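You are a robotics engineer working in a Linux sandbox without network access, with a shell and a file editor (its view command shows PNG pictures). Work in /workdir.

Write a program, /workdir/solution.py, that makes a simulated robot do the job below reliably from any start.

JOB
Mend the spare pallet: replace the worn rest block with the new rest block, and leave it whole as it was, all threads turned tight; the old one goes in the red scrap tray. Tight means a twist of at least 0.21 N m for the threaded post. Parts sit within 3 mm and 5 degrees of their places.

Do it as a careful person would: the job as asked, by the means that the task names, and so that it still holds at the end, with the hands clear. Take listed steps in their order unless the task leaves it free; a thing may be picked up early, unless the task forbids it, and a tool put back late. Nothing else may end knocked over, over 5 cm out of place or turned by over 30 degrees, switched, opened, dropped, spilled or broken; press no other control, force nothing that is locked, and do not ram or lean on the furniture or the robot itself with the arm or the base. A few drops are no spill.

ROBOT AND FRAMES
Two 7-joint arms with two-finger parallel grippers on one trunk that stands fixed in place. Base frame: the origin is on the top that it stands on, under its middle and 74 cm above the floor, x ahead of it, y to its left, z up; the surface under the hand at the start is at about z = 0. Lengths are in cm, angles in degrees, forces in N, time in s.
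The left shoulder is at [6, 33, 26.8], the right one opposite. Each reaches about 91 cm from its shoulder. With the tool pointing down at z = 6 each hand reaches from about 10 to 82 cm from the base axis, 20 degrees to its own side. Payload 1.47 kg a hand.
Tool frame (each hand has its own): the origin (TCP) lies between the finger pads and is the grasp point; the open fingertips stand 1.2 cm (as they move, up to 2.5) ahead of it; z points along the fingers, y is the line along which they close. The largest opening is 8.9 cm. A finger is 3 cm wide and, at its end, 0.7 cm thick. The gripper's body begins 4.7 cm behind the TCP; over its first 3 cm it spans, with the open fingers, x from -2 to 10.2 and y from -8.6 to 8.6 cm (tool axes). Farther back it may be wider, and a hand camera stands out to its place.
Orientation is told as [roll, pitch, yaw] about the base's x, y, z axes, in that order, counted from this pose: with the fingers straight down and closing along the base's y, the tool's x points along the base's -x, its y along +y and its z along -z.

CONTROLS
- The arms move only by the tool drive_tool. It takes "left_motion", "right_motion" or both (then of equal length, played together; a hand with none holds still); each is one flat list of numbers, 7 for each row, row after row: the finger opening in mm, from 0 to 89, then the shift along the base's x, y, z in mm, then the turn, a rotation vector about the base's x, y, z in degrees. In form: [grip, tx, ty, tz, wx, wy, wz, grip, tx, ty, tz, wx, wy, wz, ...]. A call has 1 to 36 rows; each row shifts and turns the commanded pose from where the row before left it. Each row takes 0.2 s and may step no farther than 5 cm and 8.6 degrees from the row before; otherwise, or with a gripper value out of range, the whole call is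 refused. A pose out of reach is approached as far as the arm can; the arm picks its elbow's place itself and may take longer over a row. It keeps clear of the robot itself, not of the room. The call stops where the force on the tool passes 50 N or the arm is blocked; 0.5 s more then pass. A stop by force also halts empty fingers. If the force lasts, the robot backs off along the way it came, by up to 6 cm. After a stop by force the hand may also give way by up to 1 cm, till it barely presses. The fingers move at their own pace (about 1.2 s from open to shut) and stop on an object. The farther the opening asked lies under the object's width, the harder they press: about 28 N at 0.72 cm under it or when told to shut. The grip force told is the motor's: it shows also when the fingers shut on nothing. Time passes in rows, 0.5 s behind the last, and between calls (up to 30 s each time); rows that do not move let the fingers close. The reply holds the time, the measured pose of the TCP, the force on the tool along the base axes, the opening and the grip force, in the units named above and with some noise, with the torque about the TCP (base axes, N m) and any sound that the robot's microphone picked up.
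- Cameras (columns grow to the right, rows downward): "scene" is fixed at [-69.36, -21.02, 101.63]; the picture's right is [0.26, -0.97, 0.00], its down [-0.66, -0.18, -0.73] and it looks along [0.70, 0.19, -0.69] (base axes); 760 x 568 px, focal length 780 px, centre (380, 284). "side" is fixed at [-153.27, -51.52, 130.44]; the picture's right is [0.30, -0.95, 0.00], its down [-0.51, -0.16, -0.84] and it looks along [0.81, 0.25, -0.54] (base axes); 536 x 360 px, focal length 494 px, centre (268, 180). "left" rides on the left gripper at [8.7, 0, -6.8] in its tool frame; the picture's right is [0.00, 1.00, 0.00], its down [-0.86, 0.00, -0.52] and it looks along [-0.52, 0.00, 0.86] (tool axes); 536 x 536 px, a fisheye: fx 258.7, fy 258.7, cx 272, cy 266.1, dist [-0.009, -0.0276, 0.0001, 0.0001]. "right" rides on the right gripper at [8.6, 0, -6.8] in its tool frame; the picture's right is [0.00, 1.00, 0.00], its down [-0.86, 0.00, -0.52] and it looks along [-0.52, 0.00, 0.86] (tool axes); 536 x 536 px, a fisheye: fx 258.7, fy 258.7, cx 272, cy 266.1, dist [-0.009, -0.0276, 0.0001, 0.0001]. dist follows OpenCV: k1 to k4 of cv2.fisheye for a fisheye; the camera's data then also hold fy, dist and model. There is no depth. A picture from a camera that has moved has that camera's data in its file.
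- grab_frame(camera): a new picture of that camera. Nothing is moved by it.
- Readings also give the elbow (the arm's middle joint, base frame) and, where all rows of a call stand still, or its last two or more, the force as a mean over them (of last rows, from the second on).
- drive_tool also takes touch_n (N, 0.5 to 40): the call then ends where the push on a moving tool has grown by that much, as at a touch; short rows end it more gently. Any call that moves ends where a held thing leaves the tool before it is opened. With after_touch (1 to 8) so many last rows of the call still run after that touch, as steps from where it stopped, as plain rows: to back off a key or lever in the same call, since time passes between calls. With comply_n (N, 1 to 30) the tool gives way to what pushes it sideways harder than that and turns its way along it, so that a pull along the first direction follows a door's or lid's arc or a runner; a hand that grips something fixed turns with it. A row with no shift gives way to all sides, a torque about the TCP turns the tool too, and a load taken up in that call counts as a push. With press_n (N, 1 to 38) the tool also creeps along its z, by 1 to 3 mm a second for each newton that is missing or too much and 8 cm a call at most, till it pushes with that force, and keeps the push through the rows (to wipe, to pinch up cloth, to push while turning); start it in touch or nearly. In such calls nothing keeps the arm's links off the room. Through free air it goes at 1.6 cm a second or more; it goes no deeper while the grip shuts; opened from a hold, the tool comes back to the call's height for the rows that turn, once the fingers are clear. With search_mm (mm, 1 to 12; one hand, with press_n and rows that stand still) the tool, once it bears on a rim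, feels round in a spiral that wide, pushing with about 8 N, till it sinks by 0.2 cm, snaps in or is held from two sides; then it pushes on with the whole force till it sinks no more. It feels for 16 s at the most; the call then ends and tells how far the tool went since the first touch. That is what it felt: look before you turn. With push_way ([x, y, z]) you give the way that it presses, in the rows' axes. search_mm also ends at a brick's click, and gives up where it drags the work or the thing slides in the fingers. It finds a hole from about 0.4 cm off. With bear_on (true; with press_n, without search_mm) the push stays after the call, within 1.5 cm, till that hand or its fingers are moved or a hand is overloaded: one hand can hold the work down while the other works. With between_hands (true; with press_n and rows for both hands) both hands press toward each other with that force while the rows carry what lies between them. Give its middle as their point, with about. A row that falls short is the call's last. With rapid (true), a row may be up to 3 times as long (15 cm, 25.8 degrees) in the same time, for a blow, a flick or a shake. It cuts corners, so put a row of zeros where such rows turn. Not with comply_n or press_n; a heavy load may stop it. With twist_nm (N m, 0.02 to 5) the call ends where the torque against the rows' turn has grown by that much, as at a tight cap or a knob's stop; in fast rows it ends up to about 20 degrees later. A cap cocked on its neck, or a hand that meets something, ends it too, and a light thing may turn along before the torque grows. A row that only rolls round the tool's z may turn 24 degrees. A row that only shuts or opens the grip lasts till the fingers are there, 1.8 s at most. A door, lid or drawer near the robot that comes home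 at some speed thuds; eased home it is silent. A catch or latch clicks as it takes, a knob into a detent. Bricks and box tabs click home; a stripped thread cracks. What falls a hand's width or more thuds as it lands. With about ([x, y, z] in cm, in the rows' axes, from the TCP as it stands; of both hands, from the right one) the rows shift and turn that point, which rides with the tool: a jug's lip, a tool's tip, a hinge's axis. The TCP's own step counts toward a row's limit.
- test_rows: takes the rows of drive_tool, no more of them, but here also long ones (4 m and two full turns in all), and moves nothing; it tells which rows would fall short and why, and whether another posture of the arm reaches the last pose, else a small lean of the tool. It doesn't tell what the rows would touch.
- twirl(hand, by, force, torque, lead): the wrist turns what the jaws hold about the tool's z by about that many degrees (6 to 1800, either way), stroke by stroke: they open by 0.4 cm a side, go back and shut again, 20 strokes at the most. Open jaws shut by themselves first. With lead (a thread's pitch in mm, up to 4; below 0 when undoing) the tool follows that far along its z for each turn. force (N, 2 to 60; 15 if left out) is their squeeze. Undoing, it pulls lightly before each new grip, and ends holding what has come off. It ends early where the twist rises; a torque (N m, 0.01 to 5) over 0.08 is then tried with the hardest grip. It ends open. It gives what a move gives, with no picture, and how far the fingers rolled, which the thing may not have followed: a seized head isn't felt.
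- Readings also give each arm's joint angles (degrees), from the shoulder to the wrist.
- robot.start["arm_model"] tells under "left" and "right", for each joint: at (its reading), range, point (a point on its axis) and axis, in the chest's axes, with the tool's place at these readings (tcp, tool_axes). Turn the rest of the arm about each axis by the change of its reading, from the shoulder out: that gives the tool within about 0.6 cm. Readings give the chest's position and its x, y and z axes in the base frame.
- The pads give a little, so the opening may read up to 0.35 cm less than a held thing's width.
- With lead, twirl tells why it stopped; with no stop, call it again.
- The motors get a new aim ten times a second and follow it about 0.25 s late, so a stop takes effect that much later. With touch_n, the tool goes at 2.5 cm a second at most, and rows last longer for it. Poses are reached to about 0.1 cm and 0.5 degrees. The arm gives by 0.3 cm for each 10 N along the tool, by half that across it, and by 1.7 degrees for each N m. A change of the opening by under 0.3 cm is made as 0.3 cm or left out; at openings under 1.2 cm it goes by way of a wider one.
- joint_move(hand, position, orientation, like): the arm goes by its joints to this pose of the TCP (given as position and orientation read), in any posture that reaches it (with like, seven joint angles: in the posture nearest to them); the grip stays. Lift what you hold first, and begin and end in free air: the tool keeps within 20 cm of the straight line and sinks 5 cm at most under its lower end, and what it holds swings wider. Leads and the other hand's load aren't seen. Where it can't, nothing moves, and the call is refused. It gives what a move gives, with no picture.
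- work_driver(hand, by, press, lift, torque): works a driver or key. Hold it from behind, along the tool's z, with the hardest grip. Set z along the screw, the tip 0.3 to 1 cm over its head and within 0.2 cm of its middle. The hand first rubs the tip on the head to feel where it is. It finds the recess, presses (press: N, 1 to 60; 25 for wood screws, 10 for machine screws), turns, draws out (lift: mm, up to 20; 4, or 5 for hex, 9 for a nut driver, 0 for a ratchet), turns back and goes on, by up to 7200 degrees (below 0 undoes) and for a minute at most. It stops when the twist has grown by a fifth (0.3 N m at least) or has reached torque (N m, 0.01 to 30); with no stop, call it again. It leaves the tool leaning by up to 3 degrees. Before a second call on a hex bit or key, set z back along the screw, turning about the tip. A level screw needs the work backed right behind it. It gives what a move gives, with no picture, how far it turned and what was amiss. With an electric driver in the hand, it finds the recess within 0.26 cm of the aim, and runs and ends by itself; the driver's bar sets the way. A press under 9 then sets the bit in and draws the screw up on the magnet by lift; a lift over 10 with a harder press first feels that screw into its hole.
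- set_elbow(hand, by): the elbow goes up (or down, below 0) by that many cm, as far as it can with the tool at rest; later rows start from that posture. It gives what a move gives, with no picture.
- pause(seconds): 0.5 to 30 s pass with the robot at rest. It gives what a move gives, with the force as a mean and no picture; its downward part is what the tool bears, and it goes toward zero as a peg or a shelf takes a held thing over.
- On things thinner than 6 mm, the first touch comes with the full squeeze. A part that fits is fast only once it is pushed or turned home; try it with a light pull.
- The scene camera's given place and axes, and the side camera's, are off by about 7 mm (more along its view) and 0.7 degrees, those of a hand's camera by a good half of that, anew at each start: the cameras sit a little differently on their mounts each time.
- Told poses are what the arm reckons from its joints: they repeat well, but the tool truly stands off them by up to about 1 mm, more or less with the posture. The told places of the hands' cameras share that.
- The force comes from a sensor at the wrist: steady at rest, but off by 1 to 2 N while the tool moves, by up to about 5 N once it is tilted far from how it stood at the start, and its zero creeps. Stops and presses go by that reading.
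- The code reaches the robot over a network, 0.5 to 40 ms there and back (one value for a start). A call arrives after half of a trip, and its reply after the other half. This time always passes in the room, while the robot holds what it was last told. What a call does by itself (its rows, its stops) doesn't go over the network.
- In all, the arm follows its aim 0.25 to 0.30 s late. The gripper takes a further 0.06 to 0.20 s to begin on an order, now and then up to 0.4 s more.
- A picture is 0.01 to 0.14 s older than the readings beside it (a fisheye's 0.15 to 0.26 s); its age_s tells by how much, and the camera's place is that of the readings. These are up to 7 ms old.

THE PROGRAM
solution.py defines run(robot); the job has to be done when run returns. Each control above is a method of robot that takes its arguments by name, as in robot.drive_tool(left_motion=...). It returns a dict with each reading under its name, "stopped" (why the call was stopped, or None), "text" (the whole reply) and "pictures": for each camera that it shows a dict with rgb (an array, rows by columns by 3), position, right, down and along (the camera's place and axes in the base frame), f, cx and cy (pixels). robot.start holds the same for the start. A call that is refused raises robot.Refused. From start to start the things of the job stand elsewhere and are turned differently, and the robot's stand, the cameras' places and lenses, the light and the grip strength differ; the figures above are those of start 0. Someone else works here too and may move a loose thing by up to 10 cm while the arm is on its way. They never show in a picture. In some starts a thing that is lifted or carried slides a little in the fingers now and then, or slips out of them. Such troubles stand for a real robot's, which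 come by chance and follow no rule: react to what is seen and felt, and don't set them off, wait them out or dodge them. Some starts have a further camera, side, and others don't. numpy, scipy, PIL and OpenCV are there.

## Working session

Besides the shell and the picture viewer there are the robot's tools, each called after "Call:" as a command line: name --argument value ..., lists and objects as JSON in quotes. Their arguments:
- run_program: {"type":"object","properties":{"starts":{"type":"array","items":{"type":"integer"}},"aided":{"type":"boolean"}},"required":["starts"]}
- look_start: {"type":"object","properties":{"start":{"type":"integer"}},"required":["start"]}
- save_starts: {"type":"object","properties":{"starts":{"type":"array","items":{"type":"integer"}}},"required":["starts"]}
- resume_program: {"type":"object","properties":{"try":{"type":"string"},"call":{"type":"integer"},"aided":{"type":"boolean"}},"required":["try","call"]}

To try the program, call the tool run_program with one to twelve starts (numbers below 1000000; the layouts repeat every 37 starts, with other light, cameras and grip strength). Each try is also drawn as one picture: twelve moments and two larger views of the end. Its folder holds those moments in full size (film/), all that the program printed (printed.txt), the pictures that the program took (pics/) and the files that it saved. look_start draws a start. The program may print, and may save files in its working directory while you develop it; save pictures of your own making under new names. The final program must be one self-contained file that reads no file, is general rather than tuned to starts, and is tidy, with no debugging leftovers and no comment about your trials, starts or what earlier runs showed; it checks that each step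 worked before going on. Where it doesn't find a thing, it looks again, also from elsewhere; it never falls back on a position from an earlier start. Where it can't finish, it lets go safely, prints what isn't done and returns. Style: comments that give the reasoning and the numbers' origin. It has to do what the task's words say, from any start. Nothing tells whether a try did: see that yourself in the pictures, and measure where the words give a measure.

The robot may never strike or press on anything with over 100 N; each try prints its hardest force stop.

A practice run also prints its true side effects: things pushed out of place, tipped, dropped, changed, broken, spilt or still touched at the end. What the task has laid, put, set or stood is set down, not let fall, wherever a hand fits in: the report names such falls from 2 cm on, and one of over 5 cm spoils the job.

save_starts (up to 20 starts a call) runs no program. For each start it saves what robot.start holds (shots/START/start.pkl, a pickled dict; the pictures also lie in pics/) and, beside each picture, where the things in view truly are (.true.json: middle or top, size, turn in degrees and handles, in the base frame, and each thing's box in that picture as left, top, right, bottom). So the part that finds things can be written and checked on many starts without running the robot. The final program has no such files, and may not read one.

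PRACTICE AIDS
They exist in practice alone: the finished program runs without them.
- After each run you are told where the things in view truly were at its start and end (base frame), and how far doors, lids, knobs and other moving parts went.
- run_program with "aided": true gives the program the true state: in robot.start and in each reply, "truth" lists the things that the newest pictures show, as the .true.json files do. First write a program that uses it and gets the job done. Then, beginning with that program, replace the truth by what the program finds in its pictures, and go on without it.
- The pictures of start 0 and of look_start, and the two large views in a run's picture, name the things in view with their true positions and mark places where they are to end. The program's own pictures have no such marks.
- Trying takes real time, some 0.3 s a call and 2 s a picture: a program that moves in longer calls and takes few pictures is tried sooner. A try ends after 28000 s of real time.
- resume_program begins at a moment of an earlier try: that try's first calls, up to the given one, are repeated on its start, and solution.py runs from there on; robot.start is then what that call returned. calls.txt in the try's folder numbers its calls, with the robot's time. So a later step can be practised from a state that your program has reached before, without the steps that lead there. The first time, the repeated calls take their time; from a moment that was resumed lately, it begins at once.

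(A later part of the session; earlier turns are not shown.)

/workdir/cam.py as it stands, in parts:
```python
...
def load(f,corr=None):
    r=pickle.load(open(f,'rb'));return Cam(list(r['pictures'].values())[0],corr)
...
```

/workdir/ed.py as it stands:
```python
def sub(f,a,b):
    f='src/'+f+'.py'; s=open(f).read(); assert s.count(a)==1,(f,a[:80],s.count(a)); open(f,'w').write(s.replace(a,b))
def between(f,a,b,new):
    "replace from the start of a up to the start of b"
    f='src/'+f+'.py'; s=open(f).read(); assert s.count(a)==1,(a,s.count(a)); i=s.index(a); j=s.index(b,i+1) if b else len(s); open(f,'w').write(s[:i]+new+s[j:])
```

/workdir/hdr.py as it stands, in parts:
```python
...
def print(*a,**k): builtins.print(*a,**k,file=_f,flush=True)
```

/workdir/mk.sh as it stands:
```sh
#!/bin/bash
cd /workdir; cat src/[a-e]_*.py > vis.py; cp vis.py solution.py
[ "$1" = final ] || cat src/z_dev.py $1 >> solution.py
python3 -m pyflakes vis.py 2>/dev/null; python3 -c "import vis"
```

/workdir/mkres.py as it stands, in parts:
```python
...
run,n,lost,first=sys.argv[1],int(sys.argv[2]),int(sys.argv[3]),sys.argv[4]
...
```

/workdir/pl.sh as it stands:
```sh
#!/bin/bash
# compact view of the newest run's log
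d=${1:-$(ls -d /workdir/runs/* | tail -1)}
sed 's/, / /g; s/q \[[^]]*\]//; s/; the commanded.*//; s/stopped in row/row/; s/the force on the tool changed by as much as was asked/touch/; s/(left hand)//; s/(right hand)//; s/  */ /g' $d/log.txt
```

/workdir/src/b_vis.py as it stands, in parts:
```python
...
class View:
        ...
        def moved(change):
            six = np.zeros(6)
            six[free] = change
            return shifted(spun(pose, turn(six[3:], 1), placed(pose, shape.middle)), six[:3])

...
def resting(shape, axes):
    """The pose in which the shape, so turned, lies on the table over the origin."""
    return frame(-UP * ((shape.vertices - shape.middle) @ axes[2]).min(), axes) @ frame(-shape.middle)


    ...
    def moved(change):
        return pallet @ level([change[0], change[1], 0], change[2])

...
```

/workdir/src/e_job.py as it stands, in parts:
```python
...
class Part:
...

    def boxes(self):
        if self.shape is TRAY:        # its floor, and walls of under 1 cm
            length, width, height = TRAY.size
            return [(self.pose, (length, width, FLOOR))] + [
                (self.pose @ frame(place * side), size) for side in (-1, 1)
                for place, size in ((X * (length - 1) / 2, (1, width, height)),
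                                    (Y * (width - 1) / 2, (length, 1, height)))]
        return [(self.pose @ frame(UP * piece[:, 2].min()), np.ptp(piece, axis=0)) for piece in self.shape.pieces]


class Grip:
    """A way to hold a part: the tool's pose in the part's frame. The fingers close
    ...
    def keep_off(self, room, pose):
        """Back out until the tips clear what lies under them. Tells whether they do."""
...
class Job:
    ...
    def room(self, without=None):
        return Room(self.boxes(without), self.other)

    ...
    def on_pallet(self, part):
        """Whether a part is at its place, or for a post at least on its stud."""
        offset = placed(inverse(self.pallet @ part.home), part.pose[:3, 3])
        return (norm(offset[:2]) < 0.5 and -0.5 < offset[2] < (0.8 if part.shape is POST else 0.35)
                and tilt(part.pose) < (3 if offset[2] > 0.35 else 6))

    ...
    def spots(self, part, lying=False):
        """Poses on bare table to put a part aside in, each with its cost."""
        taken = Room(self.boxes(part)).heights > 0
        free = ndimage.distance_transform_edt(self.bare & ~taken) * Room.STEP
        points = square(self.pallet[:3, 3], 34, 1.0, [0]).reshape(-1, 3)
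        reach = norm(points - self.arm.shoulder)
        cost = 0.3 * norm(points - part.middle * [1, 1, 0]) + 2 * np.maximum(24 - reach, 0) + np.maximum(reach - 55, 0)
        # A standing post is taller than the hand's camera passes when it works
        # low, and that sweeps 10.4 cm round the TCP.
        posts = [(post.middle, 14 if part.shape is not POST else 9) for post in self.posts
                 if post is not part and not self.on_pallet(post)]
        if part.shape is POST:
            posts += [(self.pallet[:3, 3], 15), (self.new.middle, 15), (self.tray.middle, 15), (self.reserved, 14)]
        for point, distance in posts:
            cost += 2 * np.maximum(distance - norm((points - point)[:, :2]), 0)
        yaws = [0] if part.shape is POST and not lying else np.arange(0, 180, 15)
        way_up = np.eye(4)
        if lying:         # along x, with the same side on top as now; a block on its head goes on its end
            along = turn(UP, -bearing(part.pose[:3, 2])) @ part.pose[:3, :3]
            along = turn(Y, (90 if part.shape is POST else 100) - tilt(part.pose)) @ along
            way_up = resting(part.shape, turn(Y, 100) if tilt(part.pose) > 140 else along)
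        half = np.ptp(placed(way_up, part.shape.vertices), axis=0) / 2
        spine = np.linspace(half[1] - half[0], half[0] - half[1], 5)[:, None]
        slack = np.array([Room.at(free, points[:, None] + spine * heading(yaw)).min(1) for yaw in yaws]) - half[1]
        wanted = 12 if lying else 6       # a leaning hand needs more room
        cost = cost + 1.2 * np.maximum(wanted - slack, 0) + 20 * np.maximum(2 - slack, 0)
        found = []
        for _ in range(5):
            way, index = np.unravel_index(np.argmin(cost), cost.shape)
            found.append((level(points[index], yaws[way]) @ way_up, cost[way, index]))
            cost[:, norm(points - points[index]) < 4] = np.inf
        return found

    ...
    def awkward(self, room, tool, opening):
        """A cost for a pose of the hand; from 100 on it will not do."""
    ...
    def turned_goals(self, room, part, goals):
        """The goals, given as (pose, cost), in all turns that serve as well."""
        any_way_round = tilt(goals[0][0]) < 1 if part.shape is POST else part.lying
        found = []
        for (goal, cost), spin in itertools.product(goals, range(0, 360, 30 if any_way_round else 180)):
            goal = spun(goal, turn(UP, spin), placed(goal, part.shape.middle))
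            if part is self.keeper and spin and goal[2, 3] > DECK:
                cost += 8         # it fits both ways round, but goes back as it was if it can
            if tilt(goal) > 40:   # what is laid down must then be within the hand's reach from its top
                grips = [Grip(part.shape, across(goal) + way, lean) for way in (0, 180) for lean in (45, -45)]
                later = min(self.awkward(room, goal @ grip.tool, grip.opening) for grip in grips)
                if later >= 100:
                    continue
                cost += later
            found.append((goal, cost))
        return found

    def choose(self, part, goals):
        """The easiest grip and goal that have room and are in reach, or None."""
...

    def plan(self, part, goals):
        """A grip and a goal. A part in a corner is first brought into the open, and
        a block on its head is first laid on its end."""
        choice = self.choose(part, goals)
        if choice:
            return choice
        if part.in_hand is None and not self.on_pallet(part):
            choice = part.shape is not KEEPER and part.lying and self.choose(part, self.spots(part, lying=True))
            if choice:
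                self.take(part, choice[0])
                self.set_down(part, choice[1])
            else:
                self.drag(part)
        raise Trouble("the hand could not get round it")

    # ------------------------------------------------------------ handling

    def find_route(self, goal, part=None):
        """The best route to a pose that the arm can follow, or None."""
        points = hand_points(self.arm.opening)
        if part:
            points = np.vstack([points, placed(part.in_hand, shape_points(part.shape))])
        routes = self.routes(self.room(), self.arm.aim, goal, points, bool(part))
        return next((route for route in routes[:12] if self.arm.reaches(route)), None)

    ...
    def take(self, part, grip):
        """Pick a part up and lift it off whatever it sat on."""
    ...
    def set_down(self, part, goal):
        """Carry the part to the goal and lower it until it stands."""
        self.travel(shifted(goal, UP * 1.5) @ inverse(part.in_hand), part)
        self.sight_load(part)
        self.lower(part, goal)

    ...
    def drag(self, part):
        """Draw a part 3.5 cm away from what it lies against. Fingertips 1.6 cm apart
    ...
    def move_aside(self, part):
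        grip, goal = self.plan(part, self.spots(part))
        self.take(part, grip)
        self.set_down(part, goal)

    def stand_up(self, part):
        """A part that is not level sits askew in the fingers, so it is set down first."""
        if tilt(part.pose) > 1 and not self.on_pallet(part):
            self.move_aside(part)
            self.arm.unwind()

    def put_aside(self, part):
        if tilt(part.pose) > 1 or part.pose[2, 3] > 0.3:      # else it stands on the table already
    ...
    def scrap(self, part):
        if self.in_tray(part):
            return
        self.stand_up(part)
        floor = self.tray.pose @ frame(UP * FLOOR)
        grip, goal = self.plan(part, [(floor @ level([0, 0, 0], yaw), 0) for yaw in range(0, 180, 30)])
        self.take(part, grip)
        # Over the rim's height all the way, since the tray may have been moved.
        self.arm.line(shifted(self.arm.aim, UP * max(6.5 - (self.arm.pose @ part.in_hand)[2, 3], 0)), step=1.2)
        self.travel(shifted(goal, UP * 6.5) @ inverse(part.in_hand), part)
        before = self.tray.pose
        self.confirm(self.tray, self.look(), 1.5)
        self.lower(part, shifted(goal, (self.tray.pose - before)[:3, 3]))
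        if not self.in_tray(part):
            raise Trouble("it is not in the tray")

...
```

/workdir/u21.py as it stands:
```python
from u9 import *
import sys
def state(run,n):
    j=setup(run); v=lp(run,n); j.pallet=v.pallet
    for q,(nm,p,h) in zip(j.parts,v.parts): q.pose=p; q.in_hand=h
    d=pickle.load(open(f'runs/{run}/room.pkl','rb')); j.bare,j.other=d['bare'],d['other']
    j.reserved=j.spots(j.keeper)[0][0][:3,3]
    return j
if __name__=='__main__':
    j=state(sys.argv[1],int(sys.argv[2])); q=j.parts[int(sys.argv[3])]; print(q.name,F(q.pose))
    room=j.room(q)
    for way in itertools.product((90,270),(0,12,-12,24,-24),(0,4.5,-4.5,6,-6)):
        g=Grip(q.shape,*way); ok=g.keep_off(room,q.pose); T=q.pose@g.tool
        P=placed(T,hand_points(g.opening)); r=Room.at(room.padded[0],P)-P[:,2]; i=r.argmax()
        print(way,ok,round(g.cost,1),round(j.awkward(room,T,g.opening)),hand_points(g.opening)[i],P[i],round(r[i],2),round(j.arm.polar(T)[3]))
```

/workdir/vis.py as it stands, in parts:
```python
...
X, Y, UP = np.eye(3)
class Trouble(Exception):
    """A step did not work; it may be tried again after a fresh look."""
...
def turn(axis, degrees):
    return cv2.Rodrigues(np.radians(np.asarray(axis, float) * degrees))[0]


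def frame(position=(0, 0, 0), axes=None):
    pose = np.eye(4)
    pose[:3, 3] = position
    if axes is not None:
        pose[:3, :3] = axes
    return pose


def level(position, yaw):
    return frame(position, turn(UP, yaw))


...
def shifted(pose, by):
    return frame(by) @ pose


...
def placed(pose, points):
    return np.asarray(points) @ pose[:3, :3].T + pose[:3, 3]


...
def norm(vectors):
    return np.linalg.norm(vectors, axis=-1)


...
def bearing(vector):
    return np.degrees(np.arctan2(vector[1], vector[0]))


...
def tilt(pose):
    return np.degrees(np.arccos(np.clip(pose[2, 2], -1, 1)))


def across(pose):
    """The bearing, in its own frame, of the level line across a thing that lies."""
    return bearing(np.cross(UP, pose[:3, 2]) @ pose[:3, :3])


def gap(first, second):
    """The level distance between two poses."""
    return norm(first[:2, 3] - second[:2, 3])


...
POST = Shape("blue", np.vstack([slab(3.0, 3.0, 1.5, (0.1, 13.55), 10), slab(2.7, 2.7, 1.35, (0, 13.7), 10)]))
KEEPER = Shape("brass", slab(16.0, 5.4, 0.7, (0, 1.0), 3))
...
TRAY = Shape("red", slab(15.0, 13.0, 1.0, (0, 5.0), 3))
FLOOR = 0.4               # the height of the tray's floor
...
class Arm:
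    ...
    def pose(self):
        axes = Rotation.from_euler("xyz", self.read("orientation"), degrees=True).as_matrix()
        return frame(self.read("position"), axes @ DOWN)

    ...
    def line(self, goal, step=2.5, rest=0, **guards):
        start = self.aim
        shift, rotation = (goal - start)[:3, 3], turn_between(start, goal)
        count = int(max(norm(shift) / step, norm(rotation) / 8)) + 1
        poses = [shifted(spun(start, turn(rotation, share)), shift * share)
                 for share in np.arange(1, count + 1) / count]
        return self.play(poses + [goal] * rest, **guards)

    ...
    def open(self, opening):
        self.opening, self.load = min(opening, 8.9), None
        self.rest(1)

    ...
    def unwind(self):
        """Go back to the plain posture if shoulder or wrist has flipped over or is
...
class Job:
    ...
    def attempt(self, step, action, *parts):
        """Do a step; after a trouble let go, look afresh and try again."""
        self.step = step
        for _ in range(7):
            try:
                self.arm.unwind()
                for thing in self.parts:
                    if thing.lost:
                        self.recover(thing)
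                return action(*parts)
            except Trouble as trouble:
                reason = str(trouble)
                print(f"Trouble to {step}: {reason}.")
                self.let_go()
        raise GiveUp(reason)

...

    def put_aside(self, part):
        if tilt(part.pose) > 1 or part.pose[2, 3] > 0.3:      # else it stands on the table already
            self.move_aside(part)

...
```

View /workdir/v/a.png

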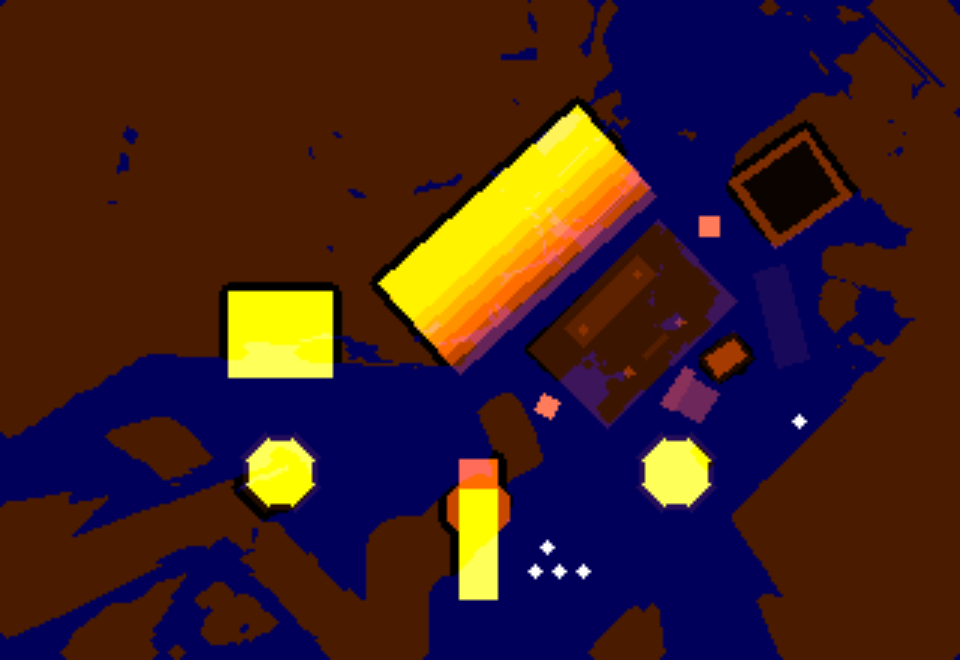

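```bash
cd /workdir; grep -n "def resting" -A14 src/b_vis.py; cat > e1.py <<'EOF'
from ed import *
sub('e_job', '''    def boxes(self):
        if self.shape is TRAY: ''', '''    def laid(self):
        """How it lies along x with the same side on top as now. A block on its head goes on its end."""
        along = turn(UP, -bearing(self.pose[:3, 2])) @ self.pose[:3, :3]
        along = turn(Y, (90 if self.shape is POST else 100) - tilt(self.pose)) @ along
        return resting(self.shape, turn(Y, 100) if tilt(self.pose) > 140 else along)

    def boxes(self):
        if self.shape is TRAY: ''')
sub('e_job', '''        way_up = np.eye(4)
        if lying:         # along x, with the same side on top as now; a block on its head goes on its end
            along = turn(UP, -bearing(part.pose[:3, 2])) @ part.pose[:3, :3]
            along = turn(Y, (90 if part.shape is POST else 100) - tilt(part.pose)) @ along
            way_up = resting(part.shape, turn(Y, 100) if tilt(part.pose) > 140 else along)
''', '''        way_up = part.laid() if lying else np.eye(4)
''')
sub('e_job', '''        for _ in range(5):
            way, index =''', '''        for _ in range(9 if lying else 5):
            way, index =''')
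sub('e_job', '''            if tilt(goal) > 40:   # what is laid down must then be within the hand's reach from its top
                grips = [Grip(part.shape, across(goal) + way, lean) for way in (0, 180) for lean in (45, -45)]
                later = min(self.awkward(room, goal @ grip.tool, grip.opening) for grip in grips)
''', '''            # What is laid down to be stood up must then be within the hand's reach from its top.
            if tilt(goal) > 40 and part is not self.worn:
                grips = [Grip(part.shape, across(goal) + way, lean) for way in (0, 180) for lean in (45, -45)]
                later = min([self.awkward(room, goal @ grip.tool, grip.opening)
                             for grip in grips if grip.keep_off(room, goal)], default=100)
''')
sub('e_job', '''        self.stand_up(part)
        floor = self.tray.pose @ frame(UP * FLOOR)
        grip, goal = self.plan(part, [(floor @ level([0, 0, 0], yaw), 0) for yaw in range(0, 180, 30)])
        self.take(part, grip)
        # Over the rim's height all the way, since the tray may have been moved.
        self.arm.line(shifted(self.arm.aim, UP * max(6.5 - (self.arm.pose @ part.in_hand)[2, 3], 0)), step=1.2)
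''', '''        # Scrap that has fallen over need not be stood up first.
        ways_up = [part.laid()] if part.lying else [level([0, 0, 0], yaw) for yaw in range(0, 180, 30)]
        grip, goal = self.plan(part, [(self.tray.pose @ frame(UP * FLOOR) @ way_up, 0) for way_up in ways_up])
        self.take(part, grip)
        # Over the rim's height all the way, since the tray may have been moved.
        lowest = placed(self.arm.pose @ part.in_hand, part.shape.vertices)[:, 2].min()
        self.arm.line(shifted(self.arm.aim, UP * max(6.5 - lowest, 0)), step=1.2)
''')
sub('e_job', '''    def stand_up(self, part):
        """A part that is not level sits askew in the fingers, so it is set down first."""
        if tilt(part.pose) > 1 and not self.on_pallet(part):
            self.move_aside(part)
            self.arm.unwind()

''', '')
sub('e_job', '''        self.stand_up(part)
        grip, goal = self.plan(part, [(self.pallet @ part.home, 0)])
''', '''        if tilt(part.pose) > 1:       # it would sit askew in the fingers, so it is stood up first
            self.move_aside(part)
            self.arm.unwind()
        grip, goal = self.plan(part, [(self.pallet @ part.home, 0)])
''')
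EOF
python3 e1.py; ./mk.sh; grep -n "fetch(" src/e_job.py; cat > u26.py <<'EOF'
from u21 import *
j=state('038_start127',193); q=j.parts[3]; q.in_hand=None
v=lp('039_start127',23); q.pose=v.parts[3][1]; print(F(q.pose))
d=pickle.load(open(f'runs/039_start127/room.pkl','rb')); j.bare,j.other=d['bare'],d['other']
def show(c): print(c and (type(c[0]).__name__, c[0].width, F(q.pose@c[0].tool), F(c[1])))
show(j.choose(q,[(j.tray.pose@frame(UP*FLOOR)@q.laid(),0)]))
show(j.choose(q,j.spots(q,True)))
j.worn=None
t=time.time(); show(j.choose(q,j.spots(q,True))); print(time.time()-t)
EOF
python3 u26.py
```

```text
217:def resting(shape, axes):
218-    """The pose in which the shape, so turned, lies on the table over the origin."""
219-    return frame(-UP * ((shape.vertices - shape.middle) @ axes[2]).min(), axes) @ frame(-shape.middle)
220-
221-
222-def search(shape, views, centre, reach, taken, likely=()):
223-    """The best fitting pose of the shape within reach of a point, or None.
224-
225-    Where all views show the shape's colour, there may be something of that
226-    colour. Each such clump is tried with the shape in each way it can lie, and so
227-    are the likely poses. Taken are (pose, size) boxes that hold something else."""
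228-    step = 0.8
229-    grid = square(centre, reach, step, np.arange(0.5, shape.size[2] + 5, step))
230-    filled = agreement(views, shape.colour, grid) > 0.68
231-    for pose, size in taken:
718:            goal = self.fetch(post)
825:    def fetch(self, part):
836:            self.fit_on(part, self.fetch(part))
[ 20.21 -32.85   2.92]y-32.2t100.5
None
('EndGrip', np.float64(6.6), '[ 18.43 -35.7    2.95]y-32.1t169.5', '[ -8.69 -20.27   2.81]y149.9t100.0')
('EndGrip', np.float64(6.6), '[ 18.43 -35.7    2.95]y-32.1t169.5', '[ 19.75 -47.83   2.81]y-60.1t100.0')
0.5335342884063721
```

```bash
cd /workdir; cat > e1.py <<'EOF'
from ed import *
sub('e_job', '''            # What is laid down to be stood up must then be within the hand's reach from its top.
            if tilt(goal) > 40 and part is not self.worn:
''', '''            # What is laid on the table must then be within the hand's reach from its top.
            if tilt(goal) > 40 and gap(goal, self.tray.pose) > TRAY.size[1] / 2:
''')
EOF
python3 e1.py; python3 mkres.py 038_start127 193 3 "put the worn"
```

```text
(no output)
```

Call:
resume_program --try "038_start127" --call 199 --aided true

```text
start 127: the program ran to its end; ended at 591 s after 177 calls; force stops 0; side effects: none; picture: runs/040_start127/film.png
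truly, at the start (base frame, cm): new rest block middle [25.2, -41.3, 3.3], turned 127.0 degrees; keeper plate middle [27.0, -29.6, 4.1], turned -45.0 degrees; threaded post middle [22.8, -25.3, 11.5], turned -45.0 degrees; threaded post middle [31.3, -33.8, 11.5], turned -45.0 degrees; worn rest block middle [27.0, -29.6, 5.7], turned -45.0 degrees; red scrap tray top [53.3, -52.1, 0.4], turned -56.0 degrees; leaflet middle [45.1, -7.0, 13.3], turned -47.0 degrees; scrap tray middle [53.3, -52.1, 2.5], turned -56.0 degrees; spare pallet middle [30.7, -25.8, 3.0], turned -45.0 degrees; post stand middle [12.4, -5.5, 1.5], turned -65.0 degrees
truly, at the end (base frame, cm): new rest block middle [25.3, -41.8, 3.3], turned 130.0 degrees; keeper plate middle [31.8, -50.5, 0.5], turned 15.0 degrees; threaded post middle [17.0, -11.6, 6.9], turned 0.0 degrees; threaded post middle [46.8, -38.5, 6.9], turned -60.0 degrees; worn rest block middle [18.6, -35.6, 2.2], turned -30.0 degrees; red scrap tray top [53.3, -52.1, 0.4], turned -56.0 degrees; spare pallet middle [30.7, -25.8, 3.0], turned -45.0 degrees
Trouble to put the worn block in the tray: the hand could not get round it.
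Trouble to put the worn block in the tray: the hand could not get round it.
Trouble to put the worn block in the tray: the arm fell short.
Trouble to put the worn block in the tray: the hand could not get round it.
Trouble to put the worn block in the tray: the hand could not get round it.
Trouble to put the worn block in the tray: the hand could not get round it.
Trouble to put the worn block in the tray: the hand could not get round it.
Not done: put the worn block in the tray, and all after it (the hand could not get round it).
```

```bash
cd /workdir; ./pl.sh runs/040_start127 | sed -n 17,60p | cut -c1-330
```

```text
 #10 picture
< fit_pallet = [ 26.98 -29.43 2.4 ]y-45.0t0.0 
< check_pallet = None pallet [ 26.94 -29.46 2.4 ]y-45.0t0.0 
< search = [ 20.21 -32.86 2.88]y-32.2t99.8 cpu2.4
TRUTH [ 18.49 -35.61 2.32] new [25.3 -41.8 3.3]y130.0t0 keep[31.8 -50.5 0.5]y15.0t0 thre[17.0 -11.6 6.9]y0.0t0 thre[46.8 -38.5 6.9]y-60.0t0 worn[18.5 -35.7 2.2]y-32.0t100
< recover <worn block [ 20.21 -32.86 2.88]y-32.2t99.8> = None cpu3.0
< choose <worn block [ 20.21 -32.86 2.88]y-32.2t99.8> = None 
 #11 test_rows right hand would fall short: row 16 17 (row 16: the arm would meet the robot's body; short by 9.7 cm and 0.0 degrees; no clear posture reaches the last pose from here; it does with the tool turned by [8.0 13.0 3.0] degrees abou
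 #12 test_rows right hand would fall short: row 16 17 (row 16: the arm would meet the robot's body; short by 9.7 cm and 0.0 degrees; no clear posture reaches the last pose from here; it does with the tool turned by [8.0 13.0 3.0] degrees abou
 #13 test_rows right hand would fall short: row 16 17 (row 16: the arm would meet the robot's body; short by 9.7 cm and 0.0 degrees; no clear posture reaches the last pose from here; it does with the tool turned by [8.0 13.0 3.0] degrees abou
< choose <worn block [ 20.21 -32.86 2.88]y-32.2t99.8> = None 
> drag <worn block [ 20.21 -32.86 2.88]y-32.2t99.8>
 #14 t346.4 n1 [26.59 -40.9 24.0] [0.1 -0.2 -90.9] F [0.05 -0.22 -0.21] T 0.0 w 1.56 0.2 e [-15 -33 47] 
 #15 test_rows every row is in reach
 #16 test_rows every row is in reach
 #17 t349.1 n10 [18.46 -35.64 12.08] [-0.2 -35.3 -121.5] F [0.91 -1.36 -0.06] T -0.13 w 1.56 0.1 e [-12 -30 50] 
drift [-0.03 -0.03 0.02] [-0.17 0.3 0.4 ]
 #18 t352.3 n16 touch_n=4 [18.52 -35.62 6.84] [-0.1 -35.3 -122.1] F [0.5 -2.1 1.5] T -0.12 w 1.56 0.4 e [-7 -29 53] STOP row 13 : touch; the
 #19 t356.1 n14 press_n=4 push_way=[0 0 -1] [17.21 -36.92 6.56] [-0.1 -35.2 -122.1] F [1.0 -1.6 0.3] T -0.15 w 1.56 0.1 e [-1 -49 51] 
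 #20 t358.5 n9 [17.2 -36.9 11.56] [-0.2 -35.3 -122.0] F [0.8 -1.5 0.6] T -0.13 w 1.56 0.1 e [-4 -52 48] 
< drag <worn block [ 20.21 -32.86 2.88]y-32.2t99.8 LOST> = None 
TROUBLE the hand could not get round it
> let_go
 #21 t359.3 n1 [17.2 -36.92 11.59] [-0.2 -35.3 -122.1] F [0.7 -1.49 0.23] T -0.1 w 1.56 0.0 e [-4 -52 48] 
 #22 t362.5 n13 touch_n=15 [19.05 -34.07 16.53] [-0.2 -35.3 -122.0] F [0.6 -1.3 -0.1] T -0.1 w 1.56 0.1 e [-1 -51 49] 
 #23 ELBOW t363.6 [19.04 -34.06 16.52] [-0.2 -35.2 -122.1] e [-4.39 -47.2 50.8] None t: 363.6 left_position: [28.96 32.97 35.98] left_orientation: [0.3 0.0 40.2] left_force: [-0.5 
 #24 test_rows every row is in reach
< let_go = None 
> recover <worn block [ 20.21 -32.86 2.88]y-32.2t99.8 LOST>
 #25 test_rows every row is in reach
 #26 t366.0 n9 [27.54 -37.61 24.02] [0.1 0.1 -81.8] F [0.21 -0.46 -0.09] T 0.0 w 1.56 0.0 e [-9 -56 38] 
 #27 ELBOW t367.6 [27.55 -37.57 24.04] [0.1 0.0 -81.8] e [-15.09 -35.19 47.72] None t: 367.6 left_position: [28.96 32.98 35.98] left_orientation: [0.3 -0.1 40.2] left_force: [-0.4,
drift [ 0.02 -0.06 0.04] [ 0.01 -0.1 0.02]
 #28 picture
 #29 test_rows every row is in reach
 #30 t371.5 n16 [27.55 -37.56 24.07] [0.3 -0.1 168.2] F [0.14 -0.03 -0.01] T 0.0 w 1.56 0.0 e [-12 -22 48] 
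drift [ 0.02 -0.05 0.07] [-0.27 0.16 0.02]
 #31 picture
 #32 test_rows every row is in reach
 #33 t375.4 n16 [27.56 -37.55 24.08] [0.1 -0.2 58.3] F [0.25 0.09 -0.16] T -0.01 w 1.56 0.0 e [-4 -10 43] 
 #34 ELBOW t376.8 [27.52 -37.58 24.04] [0.2 -0.2 58.3] e [-13.11 -24.69 48.01] None t: 376.8 left_position: [28.96 32.97 35.98] left_orientation: [0.3 0.0 40.2] left_force: [-0.4 
drift [-0.01 -0.07 0.04] [0.28 0.06 0.12]
 #35 picture
< fit_pallet = [ 26.97 -29.41 2.4 ]y-45.0t0.0 
```

```bash
cd /workdir; cat > e1.py <<'EOF'
from ed import *
between('e_job', '''    def plan(self, part, goals):''', '''    # ------------------------------------------------------------ handling''', '''    def plan(self, part, goals):
        """A grip and a goal. If there are none, room is made for the next try."""
        choice = self.choose(part, goals)
        if choice:
            return choice
        if part.in_hand is None and not self.on_pallet(part):
            self.make_room(part)
        raise Trouble("the hand could not get round it")

    def make_room(self, part):
        """Bring a fallen part into the open as it lies, or take away a tall one that
        stands within the camera's sweep. Failing both, drag it."""
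        movable = [part] if part.lying and part.shape is not KEEPER else []
        movable += [other for other in self.posts + [self.new] if other is not part and tilt(part.pose) > 1
                    and tilt(other.pose) < 1 and not self.on_pallet(other) and norm(other.middle - part.middle) < 14]
        for thing in movable:
            choice = self.choose(thing, self.spots(thing, thing.lying))
            if choice:
                self.take(thing, choice[0])
                self.set_down(thing, choice[1])
                return
        self.drag(part)

''')
sub('e_job', '''        posts = [(post.middle, 14 if part.shape is not POST else 9) for post in self.posts
                 if post is not part and not self.on_pallet(post)]
        if part.shape is POST:
            posts += [(self.pallet[:3, 3], 15), (self.new.middle, 15), (self.tray.middle, 15), (self.reserved, 14)]
        for point, distance in posts:
''', '''        shunned = [(post.middle, 14 if part.shape is not POST else 9) for post in self.posts
                   if post is not part and not self.on_pallet(post)]
        shunned += [(other.middle, 22) for other in self.parts if other is not part and tilt(other.pose) > 1]
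        if part.shape is POST:
            shunned += [(self.pallet[:3, 3], 15), (self.new.middle, 15), (self.tray.middle, 15), (self.reserved, 14)]
        for point, distance in shunned:
''')
EOF
cat ed.py; python3 e1.py; grep -n "def make_room" -A18 src/e_job.py; python3 mkres.py 038_start127 193 3 "put the worn"
```

```text
def sub(f,a,b):
    f='src/'+f+'.py'; s=open(f).read(); assert s.count(a)==1,(f,a[:80],s.count(a)); open(f,'w').write(s.replace(a,b))
def between(f,a,b,new):
    "replace from the start of a up to the start of b"
    f='src/'+f+'.py'; s=open(f).read(); assert s.count(a)==1,(a,s.count(a)); i=s.index(a); j=s.index(b,i+1) if b else len(s); open(f,'w').write(s[:i]+new+s[j:])
477:    def make_room(self, part):
478-        """Bring a fallen part into the open as it lies, or take away a tall one that
479-        stands within the camera's sweep. Failing both, drag it."""
480-        movable = [part] if part.lying and part.shape is not KEEPER else []
481-        movable += [other for other in self.posts + [self.new] if other is not part and tilt(part.pose) > 1
482-                    and tilt(other.pose) < 1 and not self.on_pallet(other) and norm(other.middle - part.middle) < 14]
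483-        for thing in movable:
484-            choice = self.choose(thing, self.spots(thing, thing.lying))
485-            if choice:
486-                self.take(thing, choice[0])
487-                self.set_down(thing, choice[1])
488-                return
489-        self.drag(part)
490-
491-    # ------------------------------------------------------------ handling
492-
493-    def find_route(self, goal, part=None):
494-        """The best route to a pose that the arm can follow, or None."""
495-        points = hand_points(self.arm.opening)
```

Call:
resume_program --try "038_start127" --call 199 --aided true

```text
start 127: the program ran to its end; ended at 526 s after 164 calls; force stops 0; side effects: none; picture: runs/041_start127/film.png
truly, at the start (base frame, cm): new rest block middle [25.2, -41.3, 3.3], turned 127.0 degrees; keeper plate middle [27.0, -29.6, 4.1], turned -45.0 degrees; threaded post middle [22.8, -25.3, 11.5], turned -45.0 degrees; threaded post middle [31.3, -33.8, 11.5], turned -45.0 degrees; worn rest block middle [27.0, -29.6, 5.7], turned -45.0 degrees; red scrap tray top [53.3, -52.1, 0.4], turned -56.0 degrees; leaflet middle [45.1, -7.0, 13.3], turned -47.0 degrees; scrap tray middle [53.3, -52.1, 2.5], turned -56.0 degrees; spare pallet middle [30.7, -25.8, 3.0], turned -45.0 degrees; post stand middle [12.4, -5.5, 1.5], turned -65.0 degrees
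truly, at the end (base frame, cm): new rest block middle [19.9, -55.3, 3.3], turned 120.0 degrees; keeper plate middle [31.8, -50.5, 0.5], turned 15.0 degrees; threaded post middle [17.0, -11.6, 6.9], turned 0.0 degrees; threaded post middle [46.8, -38.5, 6.9], turned -60.0 degrees; worn rest block middle [-6.6, -13.4, 2.2], turned -60.0 degrees; red scrap tray top [53.3, -52.1, 0.4], turned -56.0 degrees; post stand middle [12.4, -5.5, 1.5], turned -65.0 degrees
Trouble to put the worn block in the tray: the hand could not get round it.
Trouble to put the worn block in the tray: the hand could not get round it.
Trouble to put the worn block in the tray: the hand could not get round it.
Trouble to put the worn block in the tray: the hand could not get round it.
Trouble to put the worn block in the tray: the hand could not get round it.
Trouble to put the worn block in the tray: the hand could not get round it.
Trouble to put the worn block in the tray: the hand could not get round it.
Not done: put the worn block in the tray, and all after it (the hand could not get round it).
```

```bash
cd /workdir; ./pl.sh runs/041_start127 | grep -v "every row is in reach\|^drift\|picture$" | sed -n 10,100p | cut -c1-230
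```

```text
< check_pallet = None pallet [ 26.94 -29.46 2.4 ]y-45.0t0.0 
< search = [ 20.2 -32.86 2.94]y-32.1t100.4 cpu2.1
TRUTH [ 18.48 -35.61 2.34] new [25.3 -41.8 3.3]y130.0t0 keep[31.8 -50.5 0.5]y15.0t0 thre[17.0 -11.6 6.9]y0.0t0 thre[46.8 -38.5 6.9]y-60.0t0 worn[18.5 -35.7 2.2]y-32.0t100
< recover <worn block [ 20.2 -32.86 2.94]y-32.1t100.4> = None cpu2.6
< choose <worn block [ 20.2 -32.86 2.94]y-32.1t100.4> = None 
 #11 test_rows right hand would fall short: row 16 17 (row 16: the arm would meet the robot's body; short by 8.9 cm and 0.0 degrees; no clear posture reaches the last pose from here; it does with the tool turned by [8.0 13.0 3.0] 
 #12 test_rows right hand would fall short: row 16 17 (row 16: the arm would meet the robot's body; short by 8.9 cm and 0.0 degrees; no clear posture reaches the last pose from here; it does with the tool turned by [8.0 13.0 3.0] 
 #13 test_rows right hand would fall short: row 16 17 (row 16: the arm would meet the robot's body; short by 8.9 cm and 0.0 degrees; no clear posture reaches the last pose from here; it does with the tool turned by [8.0 13.0 3.0] 
< choose <worn block [ 20.2 -32.86 2.94]y-32.1t100.4> = None 
< choose <new block [ 25.09 -41.21 0. ]y127.2t0.0> = (<grip w3.4 [0. 0. 5.1] lean0 c0.0> [ 19.94 -55.46 0. ]y120.0t0.0) 
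> take <new block [ 25.09 -41.21 0. ]y127.2t0.0> <grip w3.4 [0. 0. 5.1] lean0 c0.0>
 #16 t347.7 n1 [26.51 -40.92 23.96] [0.1 -0.1 -91.0] F [0.3 -0.25 -0.3] T 0.0 w 5.56 0.2 e [-15 -47 42] 
 #18 t352.6 n21 [25.09 -41.24 14.1] [-0.1 -0.2 127.3] F [0.24 -0.26 -0.2] T 0.0 w 5.56 0.1 e [-15 -30 48] 
< confirm <new block [ 25.34 -41.74 0. ]y129.9t0.0> = 0.58 
 #20 t353.4 n1 [25.31 -41.69 12.08] [-0.1 -0.3 130.2] F [0.2 -0.1 0.1] T 0.0 w 5.56 0.1 e [-13 -30 49] 
 #21 t357.4 n17 touch_n=5 [25.36 -41.76 5.03] [0.0 -0.1 130.1] F [0.3 -0.38 -0.26] T 0.0 w 5.56 0.0 e [-6 -32 54] 
< confirm <new block [ 25.36 -41.85 0. ]y130.0t0.0> = 0.11 
 #23 t359.3 n3 [25.36 -41.76 5.03] [-0.1 -0.1 130.1] F [0.18 -0.37 -0.18] T 0.01 w 3.4 27.1 e [-6 -32 54] 
 #24 t360.7 n4 touch_n=12 [25.39 -41.77 6.56] [-0.1 -0.1 130.1] F [0.1 -0.2 -2.2] T 0.0 w 3.4 27.1 e [-8 -31 53] 
< take <new block [ 25.36 -41.85 0. ]y130.0t0.0 hand [0.07 0.07 5.03]y-179.9t179.9> = None 
> set_down <new block [ 25.36 -41.85 0. ]y130.0t0.0 hand [0.07 0.07 5.03]y-179.9t179.9> [ 19.94 -55.46 0. ]y120.0t0.0
 #26 t364.6 n16 [19.95 -55.37 6.44] [-0.3 -0.4 120.4] F [0.33 -0.39 -2.54] T 0.0 w 3.4 26.9 e [-3 -32 55] 
< sight_load <new block [ 25.36 -41.85 0. ]y130.0t0.0 hand [0.11 0.02 4.94]y-179.9t179.9> = view 
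 #28 t365.6 n1 [19.95 -55.36 6.41] [-0.3 -0.3 120.4] F [-0.3 0.0 -2.3] T 0.0 w 3.4 27.5 e [-3 -32 55] 
 #29 t367.5 n11 touch_n=3 [19.9 -55.36 5.07] [-0.3 -0.4 120.4] F [0.2 0.1 -2.0] T 0.01 w 3.4 27.7 e [-2 -33 56] STOP row 7 : touch; the 
> release <new block [ 25.36 -41.85 0. ]y130.0t0.0 hand [0.11 0.02 4.94]y-179.9t179.9> 0.00
 #30 t368.7 n1 [19.92 -55.39 5.07] [-0.3 -0.4 120.3] F [0.21 -0.09 -0.6] T 0.0 w 4.76 0.1 e [-2 -33 56] 
 #31 t371.1 n9 [19.96 -55.39 14.1] [-0.4 -0.4 120.4] F [0.19 0.0 -0.1] T 0.0 w 4.76 0.0 e [-9 -28 52] 
< confirm <new block [ 19.92 -55.35 0. ]y120.2t0.0> = 0.07 
< release <new block [ 19.92 -55.35 0. ]y120.2t0.0> = None 
< set_down <new block [ 19.92 -55.35 0. ]y120.2t0.0> = None 
TROUBLE the hand could not get round it
> let_go
 #33 t372.0 n1 [19.96 -55.39 14.08] [-0.4 -0.4 120.4] F [0.28 -0.08 -0.25] T 0.0 w 4.76 0.0 e [-9 -28 52] 
 #34 t375.2 n13 touch_n=15 [19.93 -55.41 20.04] [-0.4 -0.3 120.4] F [0.0 -0.1 -0.4] T -0.01 w 4.76 0.0 e [-10 -26 51] 
< let_go = None 
< choose <worn block [ 20.2 -32.86 2.94]y-32.1t100.4> = None 
< choose <worn block [ 20.2 -32.86 2.94]y-32.1t100.4> = (<grip w6.6 [0.26 0.93 3.3 ] lean90 c6.9> [ -3.81 -13.46 2.8 ]y-90.1t100.0) 
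> take <worn block [ 20.2 -32.86 2.94]y-32.1t100.4> <grip w6.6 [0.26 0.93 3.3 ] lean90 c6.9>
 #38 t377.2 n1 [19.92 -55.42 20.04] [-0.4 -0.4 120.4] F [0.18 -0.06 -0.24] T -0.01 w 8.04 0.1 e [-10 -26 51] 
 #40 t379.4 n8 [19.75 -38.38 11.82] [-10.7 -14.7 150.4] F [0.86 0.41 -0.7] T 0.02 w 8.04 0.1 e [-15 -30 48] 
< confirm <worn block [ 20.35 -33.04 2.94]y-32.4t100.4> = 0.23 
 #42 t380.3 n1 [19.68 -38.06 9.91] [-10.7 -14.7 150.4] F [-0.1 0.9 -0.3] T 0.01 w 8.04 0.0 e [-14 -30 49] 
 #43 t384.1 n16 touch_n=5 [18.83 -36.08 3.32] [-10.6 -14.7 150.3] F [0.08 0.51 -0.22] T 0.01 w 8.04 0.1 e [-17 -42 44] 
 #44 t385.9 n3 [18.84 -36.0 3.32] [-10.7 -14.7 150.4] F [0.04 0.51 0.05] T 0.01 w 6.6 27.7 e [-17 -42 43] 
 #45 t387.2 n4 touch_n=12 [18.81 -36.09 4.84] [-10.6 -14.7 150.4] F [0.0 0.3 -2.0] T 0.0 w 6.6 28.2 e [-18 -41 42] 
< take <worn block [ 20.35 -33.04 2.94]y-32.4t100.4 hand [-0.05 -3.19 1.02]y-0.1t89.9> = None 
> set_down <worn block [ 20.35 -33.04 2.94]y-32.4t100.4 hand [-0.05 -3.19 1.02]y-0.1t89.9> [ -3.81 -13.46 2.8 ]y-90.1t100.0
 #47 t395.2 n36 [-0.18 -13.14 5.0] [1.2 -13.6 34.4] F [0.4 0.4 -2.3] T 0.0 w 6.6 28.2 e [36 -31 30] 
 #48 t397.6 n9 [-7.03 -13.79 4.84] [-10.2 -14.6 92.3] F [-0.29 0.49 -2.44] T -0.01 w 6.6 27.8 e [21 -30 52] 
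 #49 ELBOW t398.8 [-7.05 -13.78 4.84] [-10.2 -14.6 92.2] e [15.6 -35.49 54.92] None t: 398.8 left_position: [28.96 32.97 35.98] left_orientation: [0.3 0.0 40.2] left_force: [-0.5 
< sight_load <worn block [ 20.35 -33.04 2.94]y-32.4t100.4 hand [ 0.28 -3.22 2.16]y0.2t89.9> = view 
 #51 t399.9 n1 [-7.24 -13.75 5.97] [-10.1 -14.6 92.8] F [-0.1 0.4 -2.4] T -0.01 w 6.6 27.9 e [17 -36 54] 
 #52 t401.9 n11 touch_n=3 [-7.24 -13.7 4.54] [-10.1 -14.6 92.7] F [0.0 0.4 -2.5] T -0.01 w 6.6 27.7 e [15 -35 55] STOP row 8 : touch; the 
> release <worn block [ 20.35 -33.04 2.94]y-32.4t100.4 hand [ 0.28 -3.22 2.16]y0.2t89.9> 2.80
 #53 t403.1 n1 [-7.25 -13.7 4.55] [-10.1 -14.6 92.7] F [0.01 0.67 -0.88] T -0.02 w 7.96 0.1 e [15 -35 55] 
 #54 t405.4 n9 [-8.68 -16.07 13.06] [-10.1 -14.5 92.8] F [0.19 0.41 -0.32] T -0.02 w 7.96 0.0 e [25 -38 49] 
< confirm <worn block [ -3.74 -13.48 2.96]y-89.9t99.9> = 0.08 
< release <worn block [ -3.74 -13.48 2.96]y-89.9t99.9> = None 
< set_down <worn block [ -3.74 -13.48 2.96]y-89.9t99.9> = None 
TROUBLE the hand could not get round it
> let_go
 #56 t406.3 n1 [-8.67 -16.07 13.05] [-10.1 -14.5 92.8] F [-0.11 0.63 -0.57] T -0.02 w 7.96 0.0 e [25 -38 49] 
 #57 t409.6 n13 touch_n=15 [-9.73 -17.64 18.78] [-10.1 -14.4 92.8] F [-0.1 0.7 -0.8] T -0.01 w 7.96 0.0 e [25 -41 48] 
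< let_go = None 
< choose <worn block [ -3.74 -13.48 2.96]y-89.9t99.9> = None 
< choose <worn block [ -3.74 -13.48 2.96]y-89.9t99.9> = (<grip w5.4 [0. 0.25 3.3 ] lean90 c3.5> [ -4.25 -11.83 2.8 ]y-60.1t100.0) 
> take <worn block [ -3.74 -13.48 2.96]y-89.9t99.9> <grip w5.4 [0. 0.25 3.3 ] lean90 c3.5>
 #61 t411.8 n1 [-9.73 -17.64 18.77] [-10.1 -14.4 92.8] F [-0.1 0.49 -0.51] T -0.03 w 6.77 0.1 e [25 -41 48] 
 #63 t415.2 n14 [-8.65 -13.47 11.44] [-0.8 -9.9 0.4] F [0.09 -0.06 -0.27] T 0.01 w 6.77 0.1 e [13 -40 55] 
< confirm <worn block [ -4.01 -13.26 2.96]y-89.6t99.9> = 0.35 
 #65 t416.1 n1 [-8.54 -13.3 9.45] [-0.9 -10.0 0.3] F [0.3 -0.3 -0.2] T 0.01 w 6.77 0.1 e [12 -39 55] 
 #66 t419.9 n16 touch_n=5 [-7.35 -13.32 2.56] [-0.8 -9.9 0.4] F [0.08 -0.09 -0.4] T 0.02 w 6.77 0.0 e [7 -34 57] 
 #67 t421.4 n3 [-7.35 -13.32 2.57] [-0.8 -9.9 0.3] F [0.15 -0.19 0.14] T 0.01 w 5.59 28.0 e [7 -34 57] 
 #68 t422.8 n4 touch_n=12 [-7.3 -13.27 4.13] [-0.8 -9.9 0.3] F [0.3 -0.1 -2.4] T 0.0 w 5.59 28.1 e [8 -36 56] 
< take <worn block [ -4.01 -13.26 2.96]y-89.6t99.9 hand [-3.36 0.05 0.19]y-90.2t90.0> = None 
> set_down <worn block [ -4.01 -13.26 2.96]y-89.6t99.9 hand [-3.36 0.05 0.19]y-90.2t90.0> [ -4.25 -11.83 2.8 ]y-60.1t100.0
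 #70 t424.6 n6 [-7.16 -13.52 3.85] [-0.7 -10.1 29.6] F [-0.03 0.17 -2.22] T 0.01 w 5.59 27.7 e [10 -36 56] 
< sight_load <worn block [ -4.01 -13.26 2.96]y-89.6t99.9 hand [-3.36 0.05 0.19]y-90.2t90.0> = view 
 #72 t425.7 n1 [-7.16 -13.51 3.85] [-0.7 -10.1 29.6] F [0.1 0.01 -2.18] T 0.0 w 5.59 27.6 e [10 -36 56] 
 #73 t427.6 n11 touch_n=3 [-7.17 -13.56 2.6] [-0.7 -10.1 29.6] F [0.2 -0.3 -2.3] T 0.01 w 5.59 28.0 e [8 -35 56] STOP row 7 : touch; the 
> release <worn block [ -4.01 -13.26 2.96]y-89.6t99.9 hand [-3.36 0.05 0.19]y-90.2t90.0> 2.80
 #74 t428.8 n1 [-7.17 -13.55 2.6] [-0.7 -10.1 29.6] F [0.18 0.03 -0.77] T 0.0 w 6.77 0.1 e [8 -35 56] 
 #75 t431.1 n9 [-8.55 -14.26 11.47] [-0.7 -10.1 29.6] F [-0.02 -0.02 -0.09] T -0.01 w 6.77 0.1 e [16 -42 54] 
< confirm <worn block [ -4.32 -11.87 3. ]y-60.3t100.1> = 0.03 
< release <worn block [ -4.32 -11.87 3. ]y-60.3t100.1> = None 
< set_down <worn block [ -4.32 -11.87 3. ]y-60.3t100.1> = None 
TROUBLE the hand could not get round it
> let_go
 #77 t432.0 n1 [-8.54 -14.26 11.46] [-0.8 -10.1 29.6] F [-0.11 0.05 -0.38] T -0.01 w 6.77 0.0 e [16 -42 54] 
 #78 t435.0 n12 touch_n=15 [-9.46 -14.71 17.4] [-0.7 -10.0 29.6] F [-0.1 0.1 -0.5] T -0.01 w 6.77 0.0 e [18 -43 52] 
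```

```bash
cd /workdir; cat > e1.py <<'EOF'
from ed import *
sub('e_job', '''    def laid(self):
        """How it lies along x with the same side on top as now. A block on its head goes on its end."""
        along = turn(UP, -bearing(self.pose[:3, 2])) @ self.pose[:3, :3]
        along = turn(Y, (90 if self.shape is POST else 100) - tilt(self.pose)) @ along
        return resting(self.shape, turn(Y, 100) if tilt(self.pose) > 140 else along)

''', '')
sub('e_job', '''        way_up = part.laid() if lying else np.eye(4)
''', '''        way_up = np.eye(4)
        if lying:         # along x, with the same side on top as now; a block on its head goes on its end
            along = turn(UP, -bearing(part.pose[:3, 2])) @ part.pose[:3, :3]
            along = turn(Y, (90 if part.shape is POST else 100) - tilt(part.pose)) @ along
            way_up = resting(part.shape, turn(Y, 100) if tilt(part.pose) > 140 else along)
''')
sub('e_job', '''            # What is laid on the table must then be within the hand's reach from its top.
            if tilt(goal) > 40 and gap(goal, self.tray.pose) > TRAY.size[1] / 2:
''', '''            if tilt(goal) > 40:   # what is laid down must then be within the hand's reach from its top
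''')
sub('e_job', '''        # Scrap that has fallen over need not be stood up first.
        ways_up = [part.laid()] if part.lying else [level([0, 0, 0], yaw) for yaw in range(0, 180, 30)]
        grip, goal = self.plan(part, [(self.tray.pose @ frame(UP * FLOOR) @ way_up, 0) for way_up in ways_up])
        self.take(part, grip)
        # Over the rim's height all the way, since the tray may have been moved.
        lowest = placed(self.arm.pose @ part.in_hand, part.shape.vertices)[:, 2].min()
        self.arm.line(shifted(self.arm.aim, UP * max(6.5 - lowest, 0)), step=1.2)
''', '''        self.stand_up(part)
        floor = self.tray.pose @ frame(UP * FLOOR)
        grip, goal = self.plan(part, [(floor @ level([0, 0, 0], yaw), 0) for yaw in range(0, 180, 30)])
        self.take(part, grip)
        # Over the rim's height all the way, since the tray may have been moved.
        self.arm.line(shifted(self.arm.aim, UP * max(6.5 - (self.arm.pose @ part.in_hand)[2, 3], 0)), step=1.2)
''')
sub('e_job', '''    def put_aside(self, part):
''', '''    def stand_up(self, part):
        """A part that is not level sits askew in the fingers, so it is set down first."""
        if tilt(part.pose) > 1 and not self.on_pallet(part):
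            self.move_aside(part)
            self.arm.unwind()

    def put_aside(self, part):
''')
sub('e_job', '''        if tilt(part.pose) > 1:       # it would sit askew in the fingers, so it is stood up first
            self.move_aside(part)
            self.arm.unwind()
''', '''        self.stand_up(part)
''')
sub('e_job', "        for _ in range(7):\n            try:", "        for _ in range(9):\n            try:")
EOF
python3 e1.py; python3 mkres.py 038_start127 193 3 "put the worn"
```

```text
(no output)
```

Call:
resume_program --try "038_start127" --call 199 --aided true

```text
start 127: the program ran to its end; ended at 886 s after 381 calls; force stops 0; side effects: none; picture: runs/042_start127/film.png
truly, at the start (base frame, cm): new rest block middle [25.2, -41.3, 3.3], turned 127.0 degrees; keeper plate middle [27.0, -29.6, 4.1], turned -45.0 degrees; threaded post middle [22.8, -25.3, 11.5], turned -45.0 degrees; threaded post middle [31.3, -33.8, 11.5], turned -45.0 degrees; worn rest block middle [27.0, -29.6, 5.7], turned -45.0 degrees; red scrap tray top [53.3, -52.1, 0.4], turned -56.0 degrees; leaflet middle [45.1, -7.0, 13.3], turned -47.0 degrees; scrap tray middle [53.3, -52.1, 2.5], turned -56.0 degrees; spare pallet middle [30.7, -25.8, 3.0], turned -45.0 degrees; post stand middle [12.4, -5.5, 1.5], turned -65.0 degrees
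truly, at the end (base frame, cm): new rest block middle [27.0, -29.5, 5.7], turned 135.0 degrees; keeper plate middle [26.9, -29.5, 4.1], turned -45.0 degrees; threaded post middle [22.7, -25.3, 11.4], turned -97.0 degrees; threaded post middle [31.2, -33.8, 11.4], turned -140.0 degrees; worn rest block middle [53.1, -52.2, 3.7], turned -86.0 degrees; red scrap tray top [53.3, -52.1, 0.4], turned -56.0 degrees; spare pallet middle [30.7, -25.8, 3.0], turned -45.0 degrees; leaflet middle [45.1, -7.0, 13.3], turned -47.0 degrees; post stand middle [12.4, -5.5, 1.5], turned -65.0 degrees; scrap tray middle [53.3, -52.1, 2.5], turned -56.0 degrees
Trouble to put the worn block in the tray: the hand could not get round it.
Trouble to put the worn block in the tray: the hand could not get round it.
The pallet is mended.
```

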